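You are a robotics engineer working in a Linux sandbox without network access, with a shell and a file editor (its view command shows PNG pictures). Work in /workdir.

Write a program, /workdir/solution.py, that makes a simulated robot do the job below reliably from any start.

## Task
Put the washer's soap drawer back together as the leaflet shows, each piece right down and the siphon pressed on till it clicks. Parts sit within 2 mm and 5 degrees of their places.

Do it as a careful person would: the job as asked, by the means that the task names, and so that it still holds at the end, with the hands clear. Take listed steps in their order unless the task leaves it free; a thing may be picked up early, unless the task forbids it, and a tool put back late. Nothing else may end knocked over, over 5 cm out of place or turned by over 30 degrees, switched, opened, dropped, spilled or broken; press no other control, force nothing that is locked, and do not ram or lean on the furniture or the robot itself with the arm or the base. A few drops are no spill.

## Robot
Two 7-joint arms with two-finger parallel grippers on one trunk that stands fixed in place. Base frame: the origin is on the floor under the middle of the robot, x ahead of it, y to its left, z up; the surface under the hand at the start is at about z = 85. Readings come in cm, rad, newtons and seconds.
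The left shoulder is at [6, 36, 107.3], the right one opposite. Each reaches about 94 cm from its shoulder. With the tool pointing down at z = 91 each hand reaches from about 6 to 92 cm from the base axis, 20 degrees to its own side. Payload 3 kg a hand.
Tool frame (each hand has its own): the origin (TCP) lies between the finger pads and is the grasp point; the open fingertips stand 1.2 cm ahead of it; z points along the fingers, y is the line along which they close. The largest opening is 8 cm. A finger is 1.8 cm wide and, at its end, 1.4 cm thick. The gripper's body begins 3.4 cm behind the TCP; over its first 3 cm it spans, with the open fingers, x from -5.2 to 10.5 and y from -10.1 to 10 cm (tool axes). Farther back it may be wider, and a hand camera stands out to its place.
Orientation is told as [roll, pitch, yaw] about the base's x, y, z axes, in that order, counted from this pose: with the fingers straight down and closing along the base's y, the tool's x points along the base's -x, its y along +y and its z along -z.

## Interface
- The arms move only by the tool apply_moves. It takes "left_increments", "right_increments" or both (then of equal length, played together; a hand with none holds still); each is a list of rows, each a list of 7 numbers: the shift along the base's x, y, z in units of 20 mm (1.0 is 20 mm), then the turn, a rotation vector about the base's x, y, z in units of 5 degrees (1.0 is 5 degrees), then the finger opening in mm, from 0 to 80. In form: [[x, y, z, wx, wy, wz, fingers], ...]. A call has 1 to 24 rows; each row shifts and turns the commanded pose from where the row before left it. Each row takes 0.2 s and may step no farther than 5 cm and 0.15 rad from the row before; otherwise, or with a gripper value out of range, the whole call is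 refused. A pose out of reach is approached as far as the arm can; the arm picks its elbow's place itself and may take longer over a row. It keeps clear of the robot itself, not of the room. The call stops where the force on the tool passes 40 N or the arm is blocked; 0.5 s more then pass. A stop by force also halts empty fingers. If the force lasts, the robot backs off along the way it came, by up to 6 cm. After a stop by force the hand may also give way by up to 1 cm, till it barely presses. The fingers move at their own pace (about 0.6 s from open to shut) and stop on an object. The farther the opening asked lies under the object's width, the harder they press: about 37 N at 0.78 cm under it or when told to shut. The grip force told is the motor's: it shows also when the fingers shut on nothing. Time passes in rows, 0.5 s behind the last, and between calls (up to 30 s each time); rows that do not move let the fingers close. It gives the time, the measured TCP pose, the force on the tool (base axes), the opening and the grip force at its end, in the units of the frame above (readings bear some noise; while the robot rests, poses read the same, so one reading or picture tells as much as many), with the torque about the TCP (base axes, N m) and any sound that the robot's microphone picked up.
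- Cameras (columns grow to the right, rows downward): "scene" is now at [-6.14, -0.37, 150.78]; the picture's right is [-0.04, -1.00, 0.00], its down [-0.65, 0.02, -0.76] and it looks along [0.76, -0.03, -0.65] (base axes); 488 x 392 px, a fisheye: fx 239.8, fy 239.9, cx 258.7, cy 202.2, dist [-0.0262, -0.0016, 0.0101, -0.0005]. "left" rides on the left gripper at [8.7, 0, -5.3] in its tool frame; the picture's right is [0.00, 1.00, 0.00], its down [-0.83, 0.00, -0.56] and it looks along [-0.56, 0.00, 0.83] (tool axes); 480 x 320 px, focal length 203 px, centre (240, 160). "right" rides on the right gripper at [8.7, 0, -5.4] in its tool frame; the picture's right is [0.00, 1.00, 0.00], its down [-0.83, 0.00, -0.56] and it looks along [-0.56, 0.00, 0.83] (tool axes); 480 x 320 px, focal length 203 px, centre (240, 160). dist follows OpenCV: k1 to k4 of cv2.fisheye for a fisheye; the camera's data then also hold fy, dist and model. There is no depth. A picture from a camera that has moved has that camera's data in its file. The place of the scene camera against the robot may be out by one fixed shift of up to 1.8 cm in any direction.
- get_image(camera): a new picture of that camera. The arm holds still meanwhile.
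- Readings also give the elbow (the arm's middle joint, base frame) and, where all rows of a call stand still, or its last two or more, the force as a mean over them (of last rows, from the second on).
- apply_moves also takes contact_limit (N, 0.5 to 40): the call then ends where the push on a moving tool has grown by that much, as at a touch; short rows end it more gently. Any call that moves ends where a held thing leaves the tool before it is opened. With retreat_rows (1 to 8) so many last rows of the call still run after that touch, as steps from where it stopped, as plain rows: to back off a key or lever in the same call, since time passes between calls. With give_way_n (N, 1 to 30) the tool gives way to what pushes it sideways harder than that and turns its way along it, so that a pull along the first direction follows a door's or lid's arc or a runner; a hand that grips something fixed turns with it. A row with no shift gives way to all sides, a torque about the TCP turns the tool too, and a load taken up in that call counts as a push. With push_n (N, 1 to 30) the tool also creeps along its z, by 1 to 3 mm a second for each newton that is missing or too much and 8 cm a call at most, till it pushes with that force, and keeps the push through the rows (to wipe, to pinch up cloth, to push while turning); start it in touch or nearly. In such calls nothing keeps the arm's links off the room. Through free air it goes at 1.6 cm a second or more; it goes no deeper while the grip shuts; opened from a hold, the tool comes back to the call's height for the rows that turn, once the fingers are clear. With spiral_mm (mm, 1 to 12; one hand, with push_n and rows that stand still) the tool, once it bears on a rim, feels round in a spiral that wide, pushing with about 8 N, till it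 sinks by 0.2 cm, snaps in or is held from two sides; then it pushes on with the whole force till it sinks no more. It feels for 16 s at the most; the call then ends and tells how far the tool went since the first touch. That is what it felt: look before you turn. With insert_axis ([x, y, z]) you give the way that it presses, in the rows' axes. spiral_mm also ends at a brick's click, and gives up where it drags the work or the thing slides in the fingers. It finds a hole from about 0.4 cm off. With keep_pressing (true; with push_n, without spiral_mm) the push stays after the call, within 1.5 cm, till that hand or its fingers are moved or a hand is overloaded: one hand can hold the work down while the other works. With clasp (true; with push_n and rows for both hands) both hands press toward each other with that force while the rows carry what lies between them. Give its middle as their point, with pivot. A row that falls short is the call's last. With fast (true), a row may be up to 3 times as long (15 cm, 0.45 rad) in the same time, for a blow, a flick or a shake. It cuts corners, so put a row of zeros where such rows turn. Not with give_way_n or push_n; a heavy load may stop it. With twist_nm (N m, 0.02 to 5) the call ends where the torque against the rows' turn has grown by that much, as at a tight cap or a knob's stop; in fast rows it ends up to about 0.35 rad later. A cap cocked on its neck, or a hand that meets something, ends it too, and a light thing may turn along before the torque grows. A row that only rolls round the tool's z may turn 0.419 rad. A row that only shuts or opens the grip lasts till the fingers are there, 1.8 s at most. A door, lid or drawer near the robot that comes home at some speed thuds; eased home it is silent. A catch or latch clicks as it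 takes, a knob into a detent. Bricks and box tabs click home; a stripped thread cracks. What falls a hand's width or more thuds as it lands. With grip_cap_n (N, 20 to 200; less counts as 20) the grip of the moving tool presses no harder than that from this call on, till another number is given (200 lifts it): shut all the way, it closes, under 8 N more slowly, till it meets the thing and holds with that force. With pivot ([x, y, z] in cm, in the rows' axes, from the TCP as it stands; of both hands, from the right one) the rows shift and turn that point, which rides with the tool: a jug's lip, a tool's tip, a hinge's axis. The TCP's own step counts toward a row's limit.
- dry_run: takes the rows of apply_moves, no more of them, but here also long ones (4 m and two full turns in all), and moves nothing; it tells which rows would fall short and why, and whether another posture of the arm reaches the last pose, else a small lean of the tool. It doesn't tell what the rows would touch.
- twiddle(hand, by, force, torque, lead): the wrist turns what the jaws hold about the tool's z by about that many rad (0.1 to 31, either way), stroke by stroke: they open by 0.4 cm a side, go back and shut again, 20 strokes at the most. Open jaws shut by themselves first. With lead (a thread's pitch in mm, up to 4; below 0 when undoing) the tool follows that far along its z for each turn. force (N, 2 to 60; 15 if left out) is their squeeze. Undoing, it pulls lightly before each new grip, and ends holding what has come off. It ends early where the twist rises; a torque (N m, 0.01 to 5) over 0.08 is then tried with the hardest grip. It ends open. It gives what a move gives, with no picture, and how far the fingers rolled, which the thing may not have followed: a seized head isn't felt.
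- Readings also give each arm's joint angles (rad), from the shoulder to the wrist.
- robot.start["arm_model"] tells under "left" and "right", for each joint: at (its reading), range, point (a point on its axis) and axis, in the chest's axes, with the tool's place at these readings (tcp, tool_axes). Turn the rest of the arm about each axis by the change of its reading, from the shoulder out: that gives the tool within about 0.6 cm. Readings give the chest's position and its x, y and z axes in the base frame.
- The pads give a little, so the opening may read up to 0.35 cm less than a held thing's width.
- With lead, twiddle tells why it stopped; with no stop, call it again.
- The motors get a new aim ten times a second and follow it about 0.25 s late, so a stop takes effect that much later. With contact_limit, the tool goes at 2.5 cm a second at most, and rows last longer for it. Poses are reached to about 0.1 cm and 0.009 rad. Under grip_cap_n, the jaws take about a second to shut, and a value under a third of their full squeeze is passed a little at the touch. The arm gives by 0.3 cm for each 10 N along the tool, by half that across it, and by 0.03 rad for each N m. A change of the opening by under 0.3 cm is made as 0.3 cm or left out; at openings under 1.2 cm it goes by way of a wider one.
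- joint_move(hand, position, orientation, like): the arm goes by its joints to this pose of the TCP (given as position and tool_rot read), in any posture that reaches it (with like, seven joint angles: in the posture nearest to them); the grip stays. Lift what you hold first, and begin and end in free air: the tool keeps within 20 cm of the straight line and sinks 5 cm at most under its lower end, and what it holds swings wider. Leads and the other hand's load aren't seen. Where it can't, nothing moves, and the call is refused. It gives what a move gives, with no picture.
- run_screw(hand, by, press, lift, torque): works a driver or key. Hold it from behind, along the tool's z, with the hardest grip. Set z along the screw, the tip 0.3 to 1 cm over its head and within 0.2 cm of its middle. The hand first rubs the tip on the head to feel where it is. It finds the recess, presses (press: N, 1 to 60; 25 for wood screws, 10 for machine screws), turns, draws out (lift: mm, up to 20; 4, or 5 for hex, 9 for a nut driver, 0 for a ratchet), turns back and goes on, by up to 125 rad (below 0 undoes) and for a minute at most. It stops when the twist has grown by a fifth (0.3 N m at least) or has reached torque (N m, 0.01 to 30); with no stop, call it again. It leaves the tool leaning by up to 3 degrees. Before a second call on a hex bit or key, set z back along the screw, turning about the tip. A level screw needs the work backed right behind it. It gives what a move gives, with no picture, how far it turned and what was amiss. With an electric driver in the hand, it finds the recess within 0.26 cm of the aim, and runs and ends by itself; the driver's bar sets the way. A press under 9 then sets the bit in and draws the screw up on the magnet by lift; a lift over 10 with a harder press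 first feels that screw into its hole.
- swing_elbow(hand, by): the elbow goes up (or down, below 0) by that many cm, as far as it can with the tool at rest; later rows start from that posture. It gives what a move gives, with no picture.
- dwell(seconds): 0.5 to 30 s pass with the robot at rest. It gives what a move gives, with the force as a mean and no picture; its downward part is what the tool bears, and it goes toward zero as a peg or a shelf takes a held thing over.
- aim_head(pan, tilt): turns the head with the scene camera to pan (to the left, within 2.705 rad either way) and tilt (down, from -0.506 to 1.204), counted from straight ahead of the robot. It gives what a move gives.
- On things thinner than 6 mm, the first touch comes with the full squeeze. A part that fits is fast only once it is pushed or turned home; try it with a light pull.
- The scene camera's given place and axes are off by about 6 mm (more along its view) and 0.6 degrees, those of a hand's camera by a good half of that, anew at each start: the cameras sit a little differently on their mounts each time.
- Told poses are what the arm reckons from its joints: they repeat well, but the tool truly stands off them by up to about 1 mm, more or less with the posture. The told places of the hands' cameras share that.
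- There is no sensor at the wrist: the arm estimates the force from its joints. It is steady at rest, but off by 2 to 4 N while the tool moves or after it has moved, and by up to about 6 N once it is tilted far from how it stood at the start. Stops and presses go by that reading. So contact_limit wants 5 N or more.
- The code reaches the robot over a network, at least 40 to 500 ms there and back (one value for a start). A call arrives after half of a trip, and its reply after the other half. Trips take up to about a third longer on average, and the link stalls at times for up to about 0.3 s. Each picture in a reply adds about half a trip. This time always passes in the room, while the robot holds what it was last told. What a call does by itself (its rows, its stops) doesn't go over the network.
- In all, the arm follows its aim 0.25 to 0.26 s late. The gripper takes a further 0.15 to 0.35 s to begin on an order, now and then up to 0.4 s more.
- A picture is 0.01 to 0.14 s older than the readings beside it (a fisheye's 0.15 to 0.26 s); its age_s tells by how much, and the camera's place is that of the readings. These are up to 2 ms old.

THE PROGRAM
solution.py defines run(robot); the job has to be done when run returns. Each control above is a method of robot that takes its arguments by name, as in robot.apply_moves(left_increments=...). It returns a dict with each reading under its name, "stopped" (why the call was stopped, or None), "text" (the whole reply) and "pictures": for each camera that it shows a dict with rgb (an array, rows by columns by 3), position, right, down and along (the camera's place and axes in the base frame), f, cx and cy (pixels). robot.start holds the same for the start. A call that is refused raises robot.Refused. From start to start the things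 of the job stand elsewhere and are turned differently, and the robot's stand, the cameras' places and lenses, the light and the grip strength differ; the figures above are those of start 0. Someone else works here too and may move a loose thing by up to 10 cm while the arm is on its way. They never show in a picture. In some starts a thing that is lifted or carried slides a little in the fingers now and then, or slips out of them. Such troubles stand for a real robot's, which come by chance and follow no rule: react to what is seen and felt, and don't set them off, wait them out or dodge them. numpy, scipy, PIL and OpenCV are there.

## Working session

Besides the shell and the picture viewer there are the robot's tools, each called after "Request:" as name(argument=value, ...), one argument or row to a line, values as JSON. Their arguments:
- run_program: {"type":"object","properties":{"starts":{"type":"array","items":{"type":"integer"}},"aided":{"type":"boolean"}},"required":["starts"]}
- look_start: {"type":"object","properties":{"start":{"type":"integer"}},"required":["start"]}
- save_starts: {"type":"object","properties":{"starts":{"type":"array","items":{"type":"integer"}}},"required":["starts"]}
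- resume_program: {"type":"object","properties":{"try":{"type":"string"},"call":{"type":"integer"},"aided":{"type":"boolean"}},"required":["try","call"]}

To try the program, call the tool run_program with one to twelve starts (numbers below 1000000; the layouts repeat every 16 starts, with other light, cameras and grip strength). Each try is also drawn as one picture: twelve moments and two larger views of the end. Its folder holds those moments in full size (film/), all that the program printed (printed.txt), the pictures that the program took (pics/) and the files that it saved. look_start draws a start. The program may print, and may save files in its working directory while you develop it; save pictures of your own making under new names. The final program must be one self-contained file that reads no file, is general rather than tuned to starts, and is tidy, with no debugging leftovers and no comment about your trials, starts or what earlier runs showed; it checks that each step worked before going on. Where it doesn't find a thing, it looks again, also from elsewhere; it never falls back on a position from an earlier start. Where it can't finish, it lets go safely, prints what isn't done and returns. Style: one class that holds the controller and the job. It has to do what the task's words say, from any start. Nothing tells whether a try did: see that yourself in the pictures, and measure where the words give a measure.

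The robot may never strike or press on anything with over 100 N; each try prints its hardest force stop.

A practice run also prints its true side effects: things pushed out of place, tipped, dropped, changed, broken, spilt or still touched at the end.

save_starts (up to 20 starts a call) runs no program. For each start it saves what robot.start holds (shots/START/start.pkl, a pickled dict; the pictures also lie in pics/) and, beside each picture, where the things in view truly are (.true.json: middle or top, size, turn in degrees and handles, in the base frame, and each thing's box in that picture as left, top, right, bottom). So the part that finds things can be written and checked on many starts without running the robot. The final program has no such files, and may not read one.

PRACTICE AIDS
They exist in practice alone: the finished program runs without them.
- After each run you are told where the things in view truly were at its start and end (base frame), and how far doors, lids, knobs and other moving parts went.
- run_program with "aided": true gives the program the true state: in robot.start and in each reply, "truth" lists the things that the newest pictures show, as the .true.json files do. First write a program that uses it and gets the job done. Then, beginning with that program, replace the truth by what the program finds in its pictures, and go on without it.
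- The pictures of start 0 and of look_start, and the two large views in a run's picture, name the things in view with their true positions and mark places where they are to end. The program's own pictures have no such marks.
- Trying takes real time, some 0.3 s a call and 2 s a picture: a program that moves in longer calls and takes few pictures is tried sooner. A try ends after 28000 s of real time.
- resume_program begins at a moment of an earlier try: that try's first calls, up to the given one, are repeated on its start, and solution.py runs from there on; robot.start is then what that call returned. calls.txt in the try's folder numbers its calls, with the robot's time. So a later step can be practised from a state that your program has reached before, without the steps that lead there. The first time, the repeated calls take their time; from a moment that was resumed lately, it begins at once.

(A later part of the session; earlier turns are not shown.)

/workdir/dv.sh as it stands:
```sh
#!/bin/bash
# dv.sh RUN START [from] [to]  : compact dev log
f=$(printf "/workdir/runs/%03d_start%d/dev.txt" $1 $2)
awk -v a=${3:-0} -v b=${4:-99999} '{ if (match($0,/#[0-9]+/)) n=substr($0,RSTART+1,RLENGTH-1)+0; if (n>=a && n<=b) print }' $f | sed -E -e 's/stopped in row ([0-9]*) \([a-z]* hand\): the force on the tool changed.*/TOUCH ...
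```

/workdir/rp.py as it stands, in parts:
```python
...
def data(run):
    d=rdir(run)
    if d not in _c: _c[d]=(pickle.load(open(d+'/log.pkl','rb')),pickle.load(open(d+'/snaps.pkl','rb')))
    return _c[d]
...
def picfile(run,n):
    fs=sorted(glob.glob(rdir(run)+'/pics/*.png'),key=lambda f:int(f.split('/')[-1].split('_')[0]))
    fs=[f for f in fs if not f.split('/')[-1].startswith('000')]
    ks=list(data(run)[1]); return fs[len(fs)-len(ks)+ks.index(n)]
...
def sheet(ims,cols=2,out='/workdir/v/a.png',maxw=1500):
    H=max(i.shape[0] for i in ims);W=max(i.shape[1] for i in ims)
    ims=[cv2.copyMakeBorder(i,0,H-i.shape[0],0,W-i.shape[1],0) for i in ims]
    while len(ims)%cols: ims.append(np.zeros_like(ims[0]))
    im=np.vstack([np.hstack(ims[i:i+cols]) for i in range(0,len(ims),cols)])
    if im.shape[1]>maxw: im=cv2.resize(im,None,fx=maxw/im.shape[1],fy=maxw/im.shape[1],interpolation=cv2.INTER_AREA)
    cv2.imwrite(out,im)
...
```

View /workdir/v/a.png

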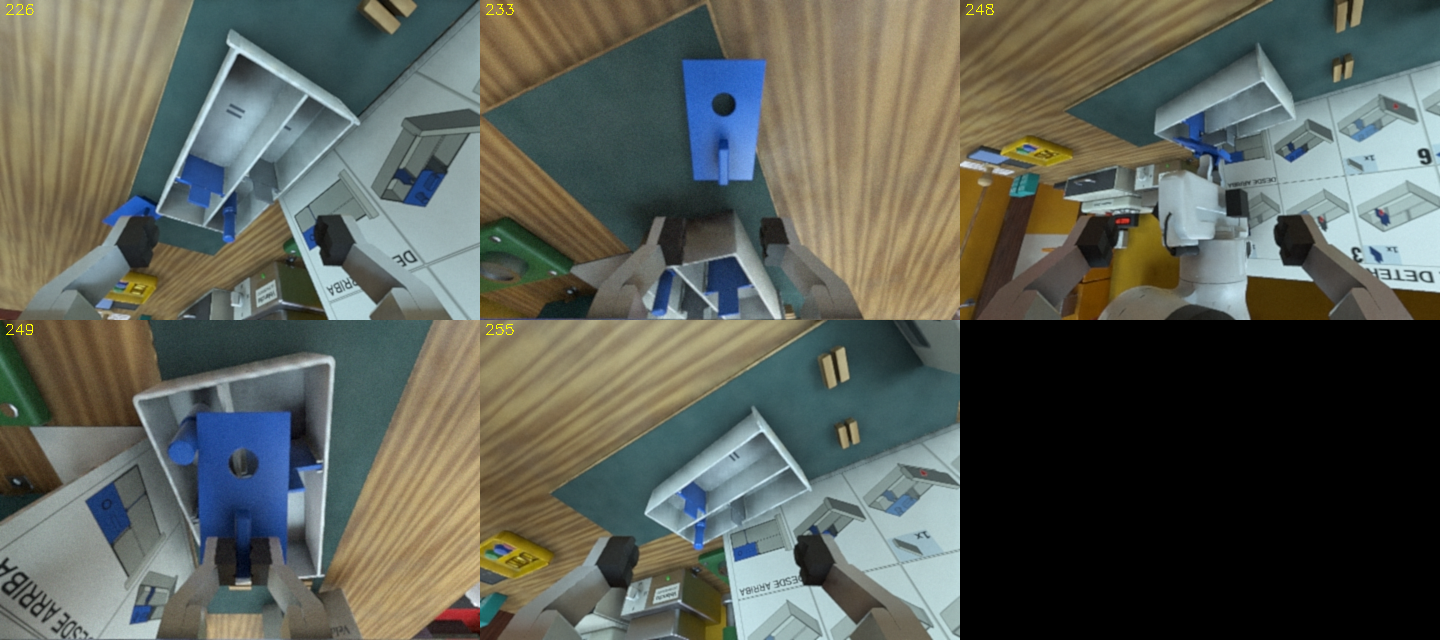

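```bash
cd /workdir && ./dv.sh 25 107 294 432 | grep -v 'fit.*mat\|fit.*gate\|fit.*divider\|fit.*cover' | cut -c1-140 | awk '!/TOUCH/ || NR%3==0'; python3 - <<'E'
from rp import *
run=(25,107); log,snaps=data(run)
ims=[]; ks=[k for k in snaps if 300<=k]; print(ks)
for n in ks[1:]:
    im=cv2.imread(picfile(run,n)); cv2.putText(im,str(n),(4,14),0,.5,(0,255,255),1); ims.append(im)
sheet(ims[:12],4,maxw=1600)
E
```

```text
#294 t=623 SEARCH front
 #309 fit 1x4 0.91 shell y-89.3 t0.1 e [-0.14 -0.01 0.01] y-90.0 t0
 #309 fit 37x4 0.74 front y-95.6 t83.6 e [-0.19 -0.01 -0.4] y-90.0 t90
 #309 fit 10x4 0.74 front y-95.6 t83.7 e [-0.19 -0.01 -0.4] y-90.0 t90
#309 t=654 PICK front right cost 4.9 open 8.0 w 7.0 [55.63 16.29 89.58 -6.25 0.62 179.34] in piece [-4.5 1. 3.5] [0. -1. 0.]
 #316 fit 1x1 0.43 front y-95.8 t83.5 e [-0.14 0.14 -0.43] y-90.0 t90
 #318 right [55.68, 16.66, 91.11] F[1.4, -1.0, 1.5] gap 7.95 
 #319 right [55.71, 16.42, 89.57] F[-0.5, 0.6, 1.7] gap 7.95 
#322 t=704 HANDOVER [55.93 -22.79 95.97 45. 0. -10.] [52.07 -19.13 98.21 -45. 0. -180.04]
 #336 fit 1x2 0.53 front y89.8 t43.3 e [-0.1 0.25 -0.2] y-87.0 t128
 #336 fit 30x2 0.53 front y90.1 t43.3 e [-0.11 0.25 -0.19] y-87.0 t128
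 hold [0.25 0.01 -0.14] [-2.73 0.12 0.06] | front y89.8 t43.3 e [-0.1 0.25 -0.2] y-87.0 t128
Setback: the left hand missed the front.
#341 t=756 UNTWIST left [152.58 -66.69 -94.88 111.33 -58.61 36.21 -105.83]
 now [-5.5 -35.18 3.32 144.67 2.12 70.42 -3.38] 14, 0.998, 0.97, -0.475] right_elbow: [17.7, -35.91, 137.81] chest position: [0.02, -0.02, 1
#345 t=770 HANDOVER [55.66 -23.02 95.6 43.7 0. -19.96] [52.34 -18.91 98.58 -43.7 0. -180.86]
 #355 fit 1x2 0.35 front y88.4 t46.5 e [-0.13 0.2 -0.23] y-85.0 t124
 #355 fit 30x2 0.41 front y92.8 t53.2 e [-0.26 0.46 -0.66] y-85.0 t124
 hold [0.12 -0.08 0.51] [6.35 0.57 0.08] | front y92.8 t53.2 e [-0.26 0.46 -0.66] y-85.0 t124
 #358 left [52.24, -18.6, 97.76] F[-0.6, -1.6, 0.5] gap 3.34 
#364 t=809 INSERT front left [60.49 10.74 93.35 -0.15 19.69 0.74] 2.8 t0
 #376 fit 1x2 0.70 front y-89.0 t2.6 e [-0.12 -0.47 -0.06] y91.0 t179
 hold [0.3 0.12 0.17] [-2.06 -0.1 -0.71] | front y-89.0 t2.3 e [-0.26 -0.47 -0.15] y91.0 t179
 shell y-89.4 t0.1 e [-0.17 -0. -0.01] y-90.0 t0 0.83
 #379 fit 1x2 0.62 front y-89.5 t1.2 e [-0.15 -0.49 -0.01] y91.0 t179
 #379 fit 1x2 0.61 front y-89.5 t0.8 e [-0.14 -0.54 0.03] y91.0 t179
 hold [-0. 0.02 -0.07] [-0.08 -0.26 -0.09] | front y-89.4 t0.7 e [-0.25 -0.52 -0.04] y91.0 t179
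 shell y-89.4 t0.1 e [-0.15 0.03 0.01] y-90.0 t0 0.84
 #382 left [60.83, 10.5, 98.07] F[0.3, -0.7, 2.9] gap 1.57 TOUCH r6
 #391 left [60.73, 10.49, 98.07] F[1.2, -1.4, 2.2] gap 1.57 TOUCH r5
 #400 left [60.61, 10.66, 98.06] F[0.1, -0.8, 2.7] gap 1.57 TOUCH r5
 #409 left [60.79, 10.19, 98.06] F[-0.1, 0.6, 1.8] gap 1.57 TOUCH r5
 #412 left [60.77, 10.89, 94.18] F[0.3, -0.8, 2.9] gap 1.57 
 #413 left [60.79, 10.88, 93.08] F[-4.4, 0.4, 9.6] gap 1.57 
#413 LOWERED True calls 33 off [0.01 0.35 -0.21]
 #429 fit 1x3 0.53 front y-89.5 t0.4 e [-0.22 -0.68 0.03] y90.0 t180
 #429 fit 5x3 0.64 front y-89.4 t1.8 e [-0.23 -0.89 0.14] y90.0 t180
 #429 fit 1x3 0.60 front y-89.4 t0.3 e [-0.22 -0.87 0.21] y90.0 t180
The drawer is back together.
cpu 89 calls 432 pictures 59
[301, 305, 309, 316, 335, 336, 354, 355, 375, 376, 378, 379, 423, 426, 429]
```

View /workdir/v/a.png

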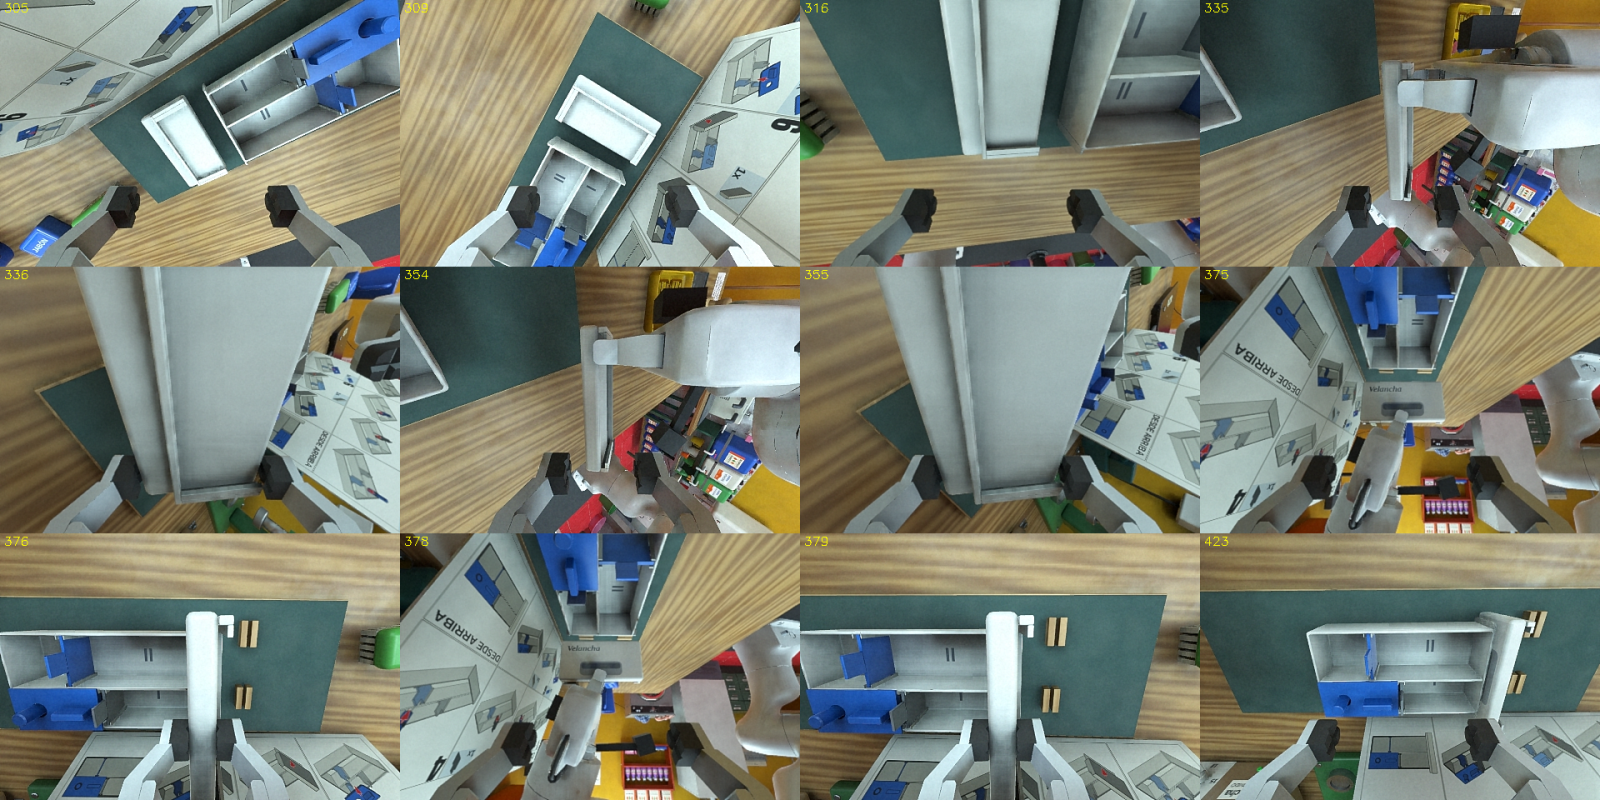

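```bash
cd /workdir && cat src/a_geo.py
```

```text
"""Puts a washer's soap drawer back together with two arms and their cameras.

Lengths are in cm and poses are 4 x 4 matrices. Every piece has a model made of convex solids,
with its origin at the middle of its foot and its axes as they lie in the finished drawer. The
models are fitted to the edges in the pictures, and they also keep the hands clear of things.
"""
from collections import Counter
from itertools import chain, islice, product
from types import SimpleNamespace as Record

import cv2
import numpy as np
from scipy.ndimage import gaussian_filter, gaussian_filter1d
from scipy.optimize import differential_evolution
from scipy.spatial import ConvexHull
from scipy.spatial.transform import Rotation


# ---------------------------------------------------------------------------- geometry

X, Y, Z = np.eye(3)


def shift(x=0.0, y=0.0, z=0.0):
    pose = np.eye(4)
    pose[:3, 3] = x, y, z
    return pose


def twist(six):
    """The pose given by a shift and a rotation vector in rad."""
    pose = shift(*six[:3])
    pose[:3, :3] = cv2.Rodrigues(np.array(six[3:], float))[0]
    return pose


def turn(x=0.0, y=0.0, z=0.0):
    """The pose given by a rotation vector in degrees."""
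    return twist(np.radians([0, 0, 0, x, y, z]))


def axes(y, z, origin=(0, 0, 0)):
    """The pose that has these y and z axes."""
    pose = shift(*origin)
    pose[:3, :3] = np.column_stack([np.cross(y, z), y, z])
    return pose


def inverse(pose):
    return np.linalg.inv(pose)


def carry(pose, points):
    return np.asarray(points, float) @ pose[:3, :3].T + pose[:3, 3]


def unit(vectors):
    return vectors / np.maximum(np.linalg.norm(vectors, axis=-1, keepdims=True), 1e-9)


def rotation_vector(pose):
    return Rotation.from_matrix(pose[:3, :3]).as_rotvec()


def heading(vector):
    return np.degrees(np.arctan2(vector[1], vector[0]))


def wrapped(degrees):
    return (degrees + 180) % 360 - 180


def turn_about(point, x=0.0, y=0.0, z=0.0):
    return shift(*point) @ turn(x, y, z) @ shift(*np.negative(point))


def levelled(pose, height):
    """The pose of a thing that stands flat at this height."""
    return shift(*pose[:2, 3], height) @ turn(z=heading(pose[:3, 0]))


def half_turned(pose, middle):
    """The pose turned by 180 degrees about the vertical through a point of its own."""
    return turn_about(carry(pose, middle), z=180) @ pose


def backed_off(tool, distance):
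    """A tool pose raised as nearly straight up as a thing between the fingers allows."""
    return shift(*distance * unit(Z - tool[2, 1] * tool[:3, 1])) @ tool


def ramp(value, low, high):
    return np.clip((value - low) / (high - low), 0, 1)


def spread(start, end, spacing=0.5):
    """Evenly spaced points on a line, and the line's direction at each."""
    start, end = np.array(start, float), np.array(end, float)
    count = max(1, round(np.linalg.norm(end - start) / spacing))
    points = start + (np.arange(count)[:, None] + 0.5) / count * (end - start)
    return points, np.tile(unit(end - start), (count, 1))


def box(xs, ys, zs, bevel=0.0, pose=np.eye(4)):
    """A solid, given by its corners and by the pose that they are counted from."""
    corners = np.array(list(product(xs, ys, zs)), float)
    if bevel:
        inward = bevel * np.sign(corners.mean(0) - corners)
        corners = np.vstack([corners + inward * (1 - np.eye(3)[k]) for k in range(3)])
    return corners, pose


def ring(radius, z, count=24):
    angles = np.arange(count) * 2 * np.pi / count
    return np.column_stack([radius * np.cos(angles), radius * np.sin(angles), np.full(count, z)])


def rod(radius, low, high, bevel=0.08):
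    rings = [ring(radius - bevel, low), ring(radius, low + bevel),
             ring(radius, high - bevel), ring(radius - bevel, high)]
    return np.vstack(rings), np.eye(4)


def boxes_round(solids):
    """The bounding boxes of solids, as their poses and their half sizes."""
    frames = [pose @ shift(*(points.min(0) + points.max(0)) / 2) for points, pose in solids]
    return np.array(frames), np.array([np.ptp(points, axis=0) / 2 for points, _ in solids])


def placed(pose, boxes):
    return pose @ boxes[0], boxes[1]


def joined(groups):
    groups = [(np.zeros((0, 4, 4)), np.zeros((0, 3)))] + list(groups)
    return tuple(np.concatenate(column) for column in zip(*groups))


def clearance(first, second):
    """How far two sets of boxes are apart at least, by separating axes; below 0 they overlap."""
    (frames_a, half_a), (frames_b, half_b) = first, second
    if not len(half_a) or not len(half_b):
        return np.inf
    relative = np.linalg.inv(frames_a)[:, None] @ frames_b[None]
    rot, offset = relative[..., :3, :3], relative[..., :3, 3]
    by_a = abs(offset) - half_a[:, None] - np.einsum("nmij,mj->nmi", abs(rot), half_b)
    by_b = (abs(np.einsum("nmij,nmi->nmj", rot, offset)) - half_b[None]
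            - np.einsum("nmij,ni->nmj", abs(rot), half_a))
    apart = np.maximum(by_a.max(2), by_b.max(2))
    a, b = np.nonzero(apart < 2.0)
    if len(a):
        rot, offset = rot[a, b], offset[a, b]
        lines = np.cross(np.eye(3)[None, :, None], rot.transpose(0, 2, 1)[:, None])
        lines = lines.reshape(-1, 9, 3)
        length = np.linalg.norm(lines, axis=2)
        by_edges = (abs(lines @ offset[..., None]) - abs(lines) @ half_a[a, :, None]
                    - abs(lines @ rot) @ half_b[b, :, None])[..., 0] / np.maximum(length, 1e-6)
        apart[a, b] = np.maximum(apart[a, b], np.where(length > 0.01, by_edges, -np.inf).max(1))
    return apart.min()


def in_the_way(boxes, eye, points, beyond=False):
    """Which rays from the eye meet a box before their point, or also beyond it."""
    rays = (points - eye).astype(np.float32)
    end = np.inf if beyond else 1 - 0.25 / np.linalg.norm(rays, axis=1)
    met = np.zeros(len(points), bool)
    for frame, half in zip(*boxes):
        rot = frame[:3, :3].astype(np.float32)
        start = (eye - frame[:3, 3]) @ rot
        pace = 1 / (rot.T @ rays.T + 1e-12)
        middle, span = -start[:, None] * pace, half[:, None] * abs(pace)
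        enter, leave = (middle - span).max(0), (middle + span).min(0)
        met |= (enter < leave) & (enter < end) & (leave > 0)
    return met


def pierces(hulls, eye, points):
    """Which endless rays from the eye through the points meet one of these convex solids."""
    met = np.zeros(len(points), bool)
    for planes in hulls:
        pace = (points - eye) @ planes[:, :3].T
        at = -(planes[:, :3] @ eye + planes[:, 3]) / np.where(pace == 0, 1e-12, pace)
        enter = np.where(pace < 0, at, 0).max(1)
        met |= enter < np.where(pace >= 0, at, np.inf).min(1)
    return met


# ---------------------------------------------------------------------------- models

# The robot: the side of each arm, and the hand in its tool frame.
SIDES = {"left": 1, "right": -1}
OTHER = {"left": "right", "right": "left"}
DOWN = turn(y=180)
FINGER = boxes_round([box((-0.9, 0.9), (0, 1.45), (-0.5, 1.2)), box((-1, 1), (0.8, 2.05), (-1.4, -0.5)),
                      box((-1.1, 1.1), (1, 2.65), (-3.6, -1.4))])
PALM = boxes_round([box((-2, 2), (-9.4, 9.4), (-4.6, -3.45)), box((-2.3, 2.3), (-10.1, 10.1), (-10.5, -4.4)),
                    box((-1.25, 1.25), (-1.5, 1.5), (-1.25, 1.25), pose=shift(9.2, 0, -6.6) @ turn(y=-34)),
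                    box((2, 8.5), (-1.4, 1.4), (-10, -7)), box((-5.3, -2), (-2, 2), (-8.2, -4.2)),
                    box((-4.6, 4.6), (-4.6, 4.6), (-27, -9.5)), box((4, 9.5), (-4, 4), (-19, -12.5))])
WIDE_OPEN, NEARLY_SHUT = 8.0, 1.3
FINGERTIP = box((-0.9, 0.9), (0, 1.45), (1.2,))[0]


def fingers(gap):
    return joined(placed(turn(z=way) @ shift(y=gap / 2), FINGER) for way in (0, 180))


def hand_boxes(pose, gap):
    return placed(pose, joined([fingers(gap), PALM]))


def gripping(pose, width):
    """The boxes of a hand whose fingers open and shut round a thing that wide."""
    return joined([hand_boxes(pose, min(width + 1.8, WIDE_OPEN)), placed(pose, fingers(width))])


def model(colour, solids, rests, lines=(), hole=None, bulk=None, grasps=(), **more):
    """A thing's solids and the points on its edges, each with the normals of its two faces.

    rests: the ways it can lie, each a turn and the height of its most telling cross section.
    lines: thin marks on it, each from a point to a point, and 1 if light or -1 if dark.
    hole: the middle, radius and depth of a round hole through a plate.
    bulk: the solids that stand for it when room is reckoned, if not its own.
    """
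    hulls, edges = [], []
    for points, _ in solids:
        hull = ConvexHull(points)
        hulls.append(np.unique(hull.equations.round(6), axis=0))
        for face, neighbours in enumerate(hull.neighbors):
            for other in neighbours[neighbours > face]:
                normals = hull.equations[[face, other], :3]
                if normals[0] @ normals[1] < 0.9999:
                    ends = points[np.intersect1d(hull.simplices[face], hull.simplices[other])]
                    if np.linalg.norm(ends[0] - ends[1]) > 0.19:
                        edges += [(*spot, normals, False) for spot in zip(*spread(*ends))]
    if hole:
        middle, radius, depth = hole
        for way, up in product(ring(1.0, 0.0), (-1, 1)):
            edges.append((middle + radius * way + up * depth / 2 * Z, np.cross(Z, way),
                          np.array([-way, up * Z]), True))
    points, along, normals, inner = map(np.array, zip(*edges))
    marks = [(*spot, sign) for start, end, sign in lines for spot in zip(*spread(start, end, 0.4))]
    boxes, corners = boxes_round(bulk or solids), np.vstack([corners for corners, _ in solids])
    return Record(colour=colour, hulls=hulls, boxes=boxes, rests=rests, corners=corners,
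                  middle=(corners.min(0) + corners.max(0)) / 2,
                  points=points, along=along, normals=normals, inner=inner,
                  marks=[np.array(column) for column in zip(*marks)],
                  grasps=[grasp for grasp in grasps if grasp.width < WIDE_OPEN - 0.5
                          and clearance(placed(grasp.pose, PALM), boxes) > 0.4], **more)


def pinches(tip, closing, approach, width, leans, cost=0.0, final=False, on_ground=False):
    """Grasps whose fingertips reach to tip, leaning about the closing line, both ways round.

    final: the piece can be fitted when held so. on_ground: the fingertips may touch the table."""
    grasps = []
    for lean, way in product(leans, (1, -1)):
        base = axes(way * np.array(closing), approach, tip)
        sin, cos = np.sin(np.radians(lean)), np.cos(np.radians(lean))
        pose = base @ shift(-0.35 * sin, 0, -1.2 * cos - 0.9 * abs(sin)) @ turn(y=lean)
        grasps.append(Record(pose=pose, width=width, final=final, on_ground=on_ground, cost=cost, becomes=None))
    return grasps


def askew(grasps, axis, angles):
    """Grasps for tight places: turned about an axis, so that the jaws swing the piece into line."""
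    return [Record(pose=turn_about(carry(grasp.pose, 0.35 * Z), *way * angle * axis) @ grasp.pose,
                   width=grasp.width / np.cos(np.radians(angle)) + 1.8 * np.tan(np.radians(angle)),
                   final=False, on_ground=grasp.on_ground, cost=grasp.cost + 2 + angle / 10, becomes=grasp)
            for grasp, angle, way in product(grasps, angles, (1, -1))]


LEANS = (0, -10, 10, -20, 20, -30, 30)
WIDE_LEANS = (0, -15, 15, -30, 30, -42, 42)
FEW_LEANS = (0, -25, 25)


def rim_pinches(rim, normal, width):
    """Grasps by the faces of a flat piece, from points of its rim that come with the way out there."""
    grasps = []
    for (edge, out), depth in product(rim, (1.4, 0.8)):
        straight = pinches(edge - depth * out, normal, -out, width, WIDE_LEANS, 3.5 - 1.5 * depth, final=out[2] > 0)
        grasps += straight + askew(straight[:2], np.cross(out, normal), (20, 40))
    return grasps


def plate(colour, width, slot, holder):
    """The gate or the divider: a flat piece with a tab, which goes into its slot either way round."""
    grasps = pinches((0, 0, 4.9), Y, -Z, 0.3, LEANS, final=True)
    for side in (1, -1):
        grasps += pinches((0, 0.1 * side, 1.3), X, side * Y, width, (0,), on_ground=True)
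        for z, closing, across in ((2.2, X, width), (3.3, Z, 6.6)):
            for leans, cost in (((0,), 2), ((-18, 18), 4), ((-32, 32), 7)):
                straight = pinches((0, 0.1 * side, z), closing, side * Y, across, leans, cost, on_ground=True)
                grasps += straight + askew(straight, Y, (15, 30))
    rim = [((0, 0, 6.6), Z)] + [((x, 0, 0), -Z) for x in (-1.3, 1.3)]
    rim += [((side * width / 2, 0, z), side * X) for side, z in product((1, -1), (0.9, 3.5))]
    grasps += rim_pinches(rim, Y, 0.3)
    return model(colour, [box((-width / 2, width / 2), (-0.15, 0.15), (0, 4.45)),
                          box((-1.08, 1.08), (-0.15, 0.15), (4.45, 6.6))],
                 rests=[(turn(x=90), 0.25)], grasps=grasps, seat=shift(*slot, 0.4), entry=4.6,
                 arrivals=[turn(), turn(z=180)], holder=shift(*holder, 0))


def siphon():
    """When it lies, its x axis is taken to point down."""
    grasps = pinches((0, 0, 5.1), Y, -Z, 1.4, WIDE_LEANS[:5], final=True)
    for z, width, cost in ((1.1, 1.8, 0), (2.4, 1.8, 1), (5.7, 1.4, 1)):
        straight = pinches((0.65, 0, z), Y, X, width, WIDE_LEANS, cost)
        straight += pinches((0.3, 0, z), Y, X, width, (0,), cost + 1.5)
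        grasps += straight + askew(straight, X, (15, 30, 45))
        for roll in (turn(z=-8), turn(z=8)):
            grasps += pinches(carry(roll, (0.38, 0, z)), roll[:3, 1], roll[:3, 0], width, WIDE_LEANS[:5], cost + 2)
    grasps += pinches((0.2, 0, 3.4), Z, X, 6.8, WIDE_LEANS, cost=1)
    parts = (0.88, 0, 3.4), (0.68, 3.3, 6.8)
    bulk = [box((-0.95 * radius, 0.95 * radius), (-0.4 * radius, 0.4 * radius), (low, high), pose=turn(z=spin))
            for (radius, low, high), spin in product(parts, (0, 60, 120))]
    return model("blue", [rod(*part) for part in parts], [(turn(y=90), 0.9), (turn(), 3.0)], bulk=bulk,
                 grasps=grasps, seat=shift(3.0, -7.2, 0.6), entry=3.0,
                 arrivals=[turn(z=spin) for spin in range(0, 360, 15)])


def cover():
    """It may arrive with its near edge first, and fall flat when let go."""
    grasps = pinches((0, 2.2, 1.1), X, -Z, 0.8, LEANS, final=True)
    grasps += pinches((0, 2.25, 1.35), Y, -Z, 3.3, LEANS, cost=1.5)
    for y in (-3.2, 3.2):
        grasps += pinches((0, y, 0.15), X, -Z, 5.1, LEANS, cost=2)
        for roll in (turn(y=-22), turn(y=22)):
            grasps += pinches(carry(shift(0, y, 0.45) @ roll, 0.85 * Z), roll[:3, 0], roll[:3, 2], 4.8,
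                              WIDE_LEANS[:5], cost=2, on_ground=True)
    rim = [((2.55 * side, y, 0.45), side * X) for side, y in product((1, -1), (-3.3, 0, 3.3))]
    rim += [((x, 4.75 * side, 0.45), side * Y) for side, x in product((1, -1), (-1.5, 1.5))]
    grasps += rim_pinches(rim, Z, 0.75)
    solids = [box((-2.55, 2.55), (-4.75, 4.75), (0.62, 0.84)), box((-1.9, 1.9), (-3.9, 4.3), (0, 0.62)),
              box((-2.23, 2.23), (-3.8, 4.5), (0.2, 0.62)), box((-1.68, 1.68), (-4.55, 4.75), (0.2, 0.62)),
              box((-0.4, 0.4), (0.6, 3.9), (0.8, 2.47), bevel=0.08)]
    rests = [(turn(), 0.8), (turn(y=180 - 37), 1.5), (turn(y=180 + 37), 1.5), (turn(x=197), 1.5)]
    return model("blue", solids, rests, hole=(np.array([0, -1.96, 0.73]), 0.83, 0.22),
                 grasps=grasps, seat=shift(3.0, -5.25, 4.38), entry=2.4,
                 arrivals=[turn_about((-2.3, 0, 0.62), y=-tilt) for tilt in (0, 4, 7, 10)])


def front():
    """It slides down on the shell's flange, by the rails on its back."""
    grasps = []
    for x in (0, -1.2, 1.2, -2.5, 2.5, -4.5, 4.5):
        straight = pinches((x, 0, 5.6), Y, -Z, 1.6, LEANS, cost=abs(x) / 3, final=True)
        shallow = pinches((x, 0, 6.05), Y, -Z, 1.6, (0,), cost=abs(x) / 3 + 1, final=True)
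        grasps += straight + shallow + askew(straight[:2], X, (8,)) + askew(shallow, X, (15, 22))
    for x in (-4.5, -2.0, 2.0, 4.5):
        for y, approach, cost in ((0.6, Y, 0), (0.15, Y, 1.5), (-0.9, -Y, 0), (-0.2, -Y, 1.5)):
            grasps += pinches((x, y, 3.5), Z, approach, 7.0, FEW_LEANS, cost + abs(x) / 4)
        grasps += pinches((x, 0, 1.7), Y, Z, 1.6, FEW_LEANS, cost=2)
        grasps += pinches((0.8 * x, -0.88, 5.02), Z, Y, 0.4, FEW_LEANS, cost=3 + abs(x) / 4)  # by the ledge
    solids = [box((-6.8, 6.8), (-0.8, 0.8), (0, 7), bevel=0.22),
              box((-6.6, -5.6), (-1.5, -0.7), (0, 5)), box((5.6, 6.6), (-1.5, -0.7), (0, 5)),
              box((-6.6, 6.6), (-1.5, -0.7), (4.85, 5.2))]
    return model("white", solids, [(turn(), 6.5), (turn(x=90), 2.0), (turn(x=-90), 1.4)],
                 grasps=grasps, seat=shift(0, 10.85, 0.15), entry=4.85, arrivals=[turn()])


def shell():
    """The drawer's body, with the siphon's post and the ribs of the two slots."""
    solids = [box((x - 0.1, x + 0.1), (-9.8, 9.8), (0.13, 5)) for x in (-5.37, 0.6, 5.37)]
    solids += [box((-5.4, 5.4), (-9.98, -9.8), (0.13, 5)), box((-6.09, 6.09), (9.8, 9.98), (0.15, 4.93)),
               box((-5.3, 5.3), (-9.8, 9.8), (0.15, 0.38)), box((2.6, 3.4), (-7.6, -6.8), (0.3, 3.5))]
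    lines = [((x - 0.65, y, 0.4), (x + 0.65, y, 0.4), -1) for x, y in ((3.0, 4.98), (-2.4, 4.34), (-2.4, 3.65))]
    lines.append(((0.56, -9, 4.97), (0.56, 9, 4.97), 1))
    ribs = [box((x - 0.25, x + 0.25), (y - 0.55, y + 0.55), (0.3, 4.8))
            for x, y in ((-5.05, -3.5), (0.25, -3.5), (0.95, 0), (5.05, 0))]
    return model("white", solids, [(turn(), 4.9)], lines, bulk=solids + ribs)


MODELS = {
    "mat": model("green", [box((-9.3, 9.3), (-27.8, 27.8), (-0.05, 0))], [(turn(), 0.02)]),
    "shell": shell(),
    "gate": plate("blue", 5.5, slot=(-2.4, -3.5), holder=(-5.2, 15.5)),
    "divider": plate("grey", 4.35, slot=(3.0, 0.0), holder=(3.3, 15.5)),
    "siphon": siphon(),
    "cover": cover(),
    "front": front(),
}
ORDER = ("gate", "divider", "siphon", "cover", "front")

# The workplace, counted from the middle of the kit board's mat.
TABLE_HEIGHT = 85.0
BOARD_HEIGHT = 1.1
PASSING_HEIGHT = 8.5
CARRYING_HEIGHTS = (2.2, 3.6, 7.1)
GROUND = boxes_round([box((-60, 60), (-90, 90), (-9, -BOARD_HEIGHT)),
                      box((-9.5, 9.5), (-28, 28), (-9, 0))])
LEAFLET = boxes_round([box((0, 0.6), (-7, 35), (0, 30.6), pose=shift(10.3, 0, -1.1) @ turn(y=14.8)),
                       box((10.2, 22.5), (-7, 35), (-1.1, -0.7))])
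OFF_TABLE = boxes_round([box((-200, -36), (-200, 200), (-2, -BOARD_HEIGHT))])
HOLDERS = boxes_round([box((x - 1.7, x + 1.7), (15.5 + y - 0.35, 15.5 + y + 0.35), (0, 1.4))
                       for x, y in product((-5.2, 3.3), (-0.55, 0.55))])
KEEP_OUT = boxes_round([box((26, 60), (-90, 90), (-2, 60)),      # shelf and machines along the wall
                        box((21.4, 26), (-45, -22), (-2, 16)),    # the cleaner
                        box((19.4, 22), (-45, -22), (-2, 6)),     # its knobs
                        box((21.4, 26), (-16.5, 90), (5, 36)),    # the press, and all behind the leaflet
                        box((19.8, 26), (-19, -7), (-2, 2.3)),    # the press's foot
                        box((-2, 29), (-2.2, 2.2), (-2.2, 2.2),   # the press's lever
                            pose=shift(13, -16, 36.4) @ turn(y=39)),
                        box((16, 60), (-90, -45), (-2, 23)),      # till
                        box((-9, 4), (-90, -45), (-2, 2)),        # button tray
                        box((-8, -1), (30.7, 43.5), (-2, 3.2)),   # brush
                        box((-10, 60), (48, 90), (-2, 4)),        # soap and scale
                        box((16, 60), (37, 90), (-2, 20))])       # printer

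HOVER = 6.5        # how far short of a grasp the hand stops to look
LOOKING_GAP = 4.0  # the least opening with which the fingers leave the view free
FULL_PUSH = 31.0   # newtons
WOUND_SHOULDER = 1.65, 2.5  # rad of the first joint, past which an empty and a laden arm are unwound
GLIMPSED, FOUND, SURE = 0.2, 0.35, 0.6  # shares of a thing's outline that the pictures bear out
HANDOVER_COST, FAILURE_COST, UNFIT = 4.0, 2.0, 100.0
AMISS = 0.5  # how far from its seat a piece has to be seen for the pictures to be sure of it
NUDGES = ((0, 0), (0, -0.13), (0, 0.13), (-0.15, 0), (0.15, 0), *product((-0.15, 0.15), (-0.13, 0.13)),
          (0, -0.25), (0, 0.25), (-0.28, 0), (0.28, 0))  # tried in turn where a piece catches
MISHAPS_PER_HOLD = MISSES_PER_PLACE = 3
STEPS_PER_PIECE = 48
```

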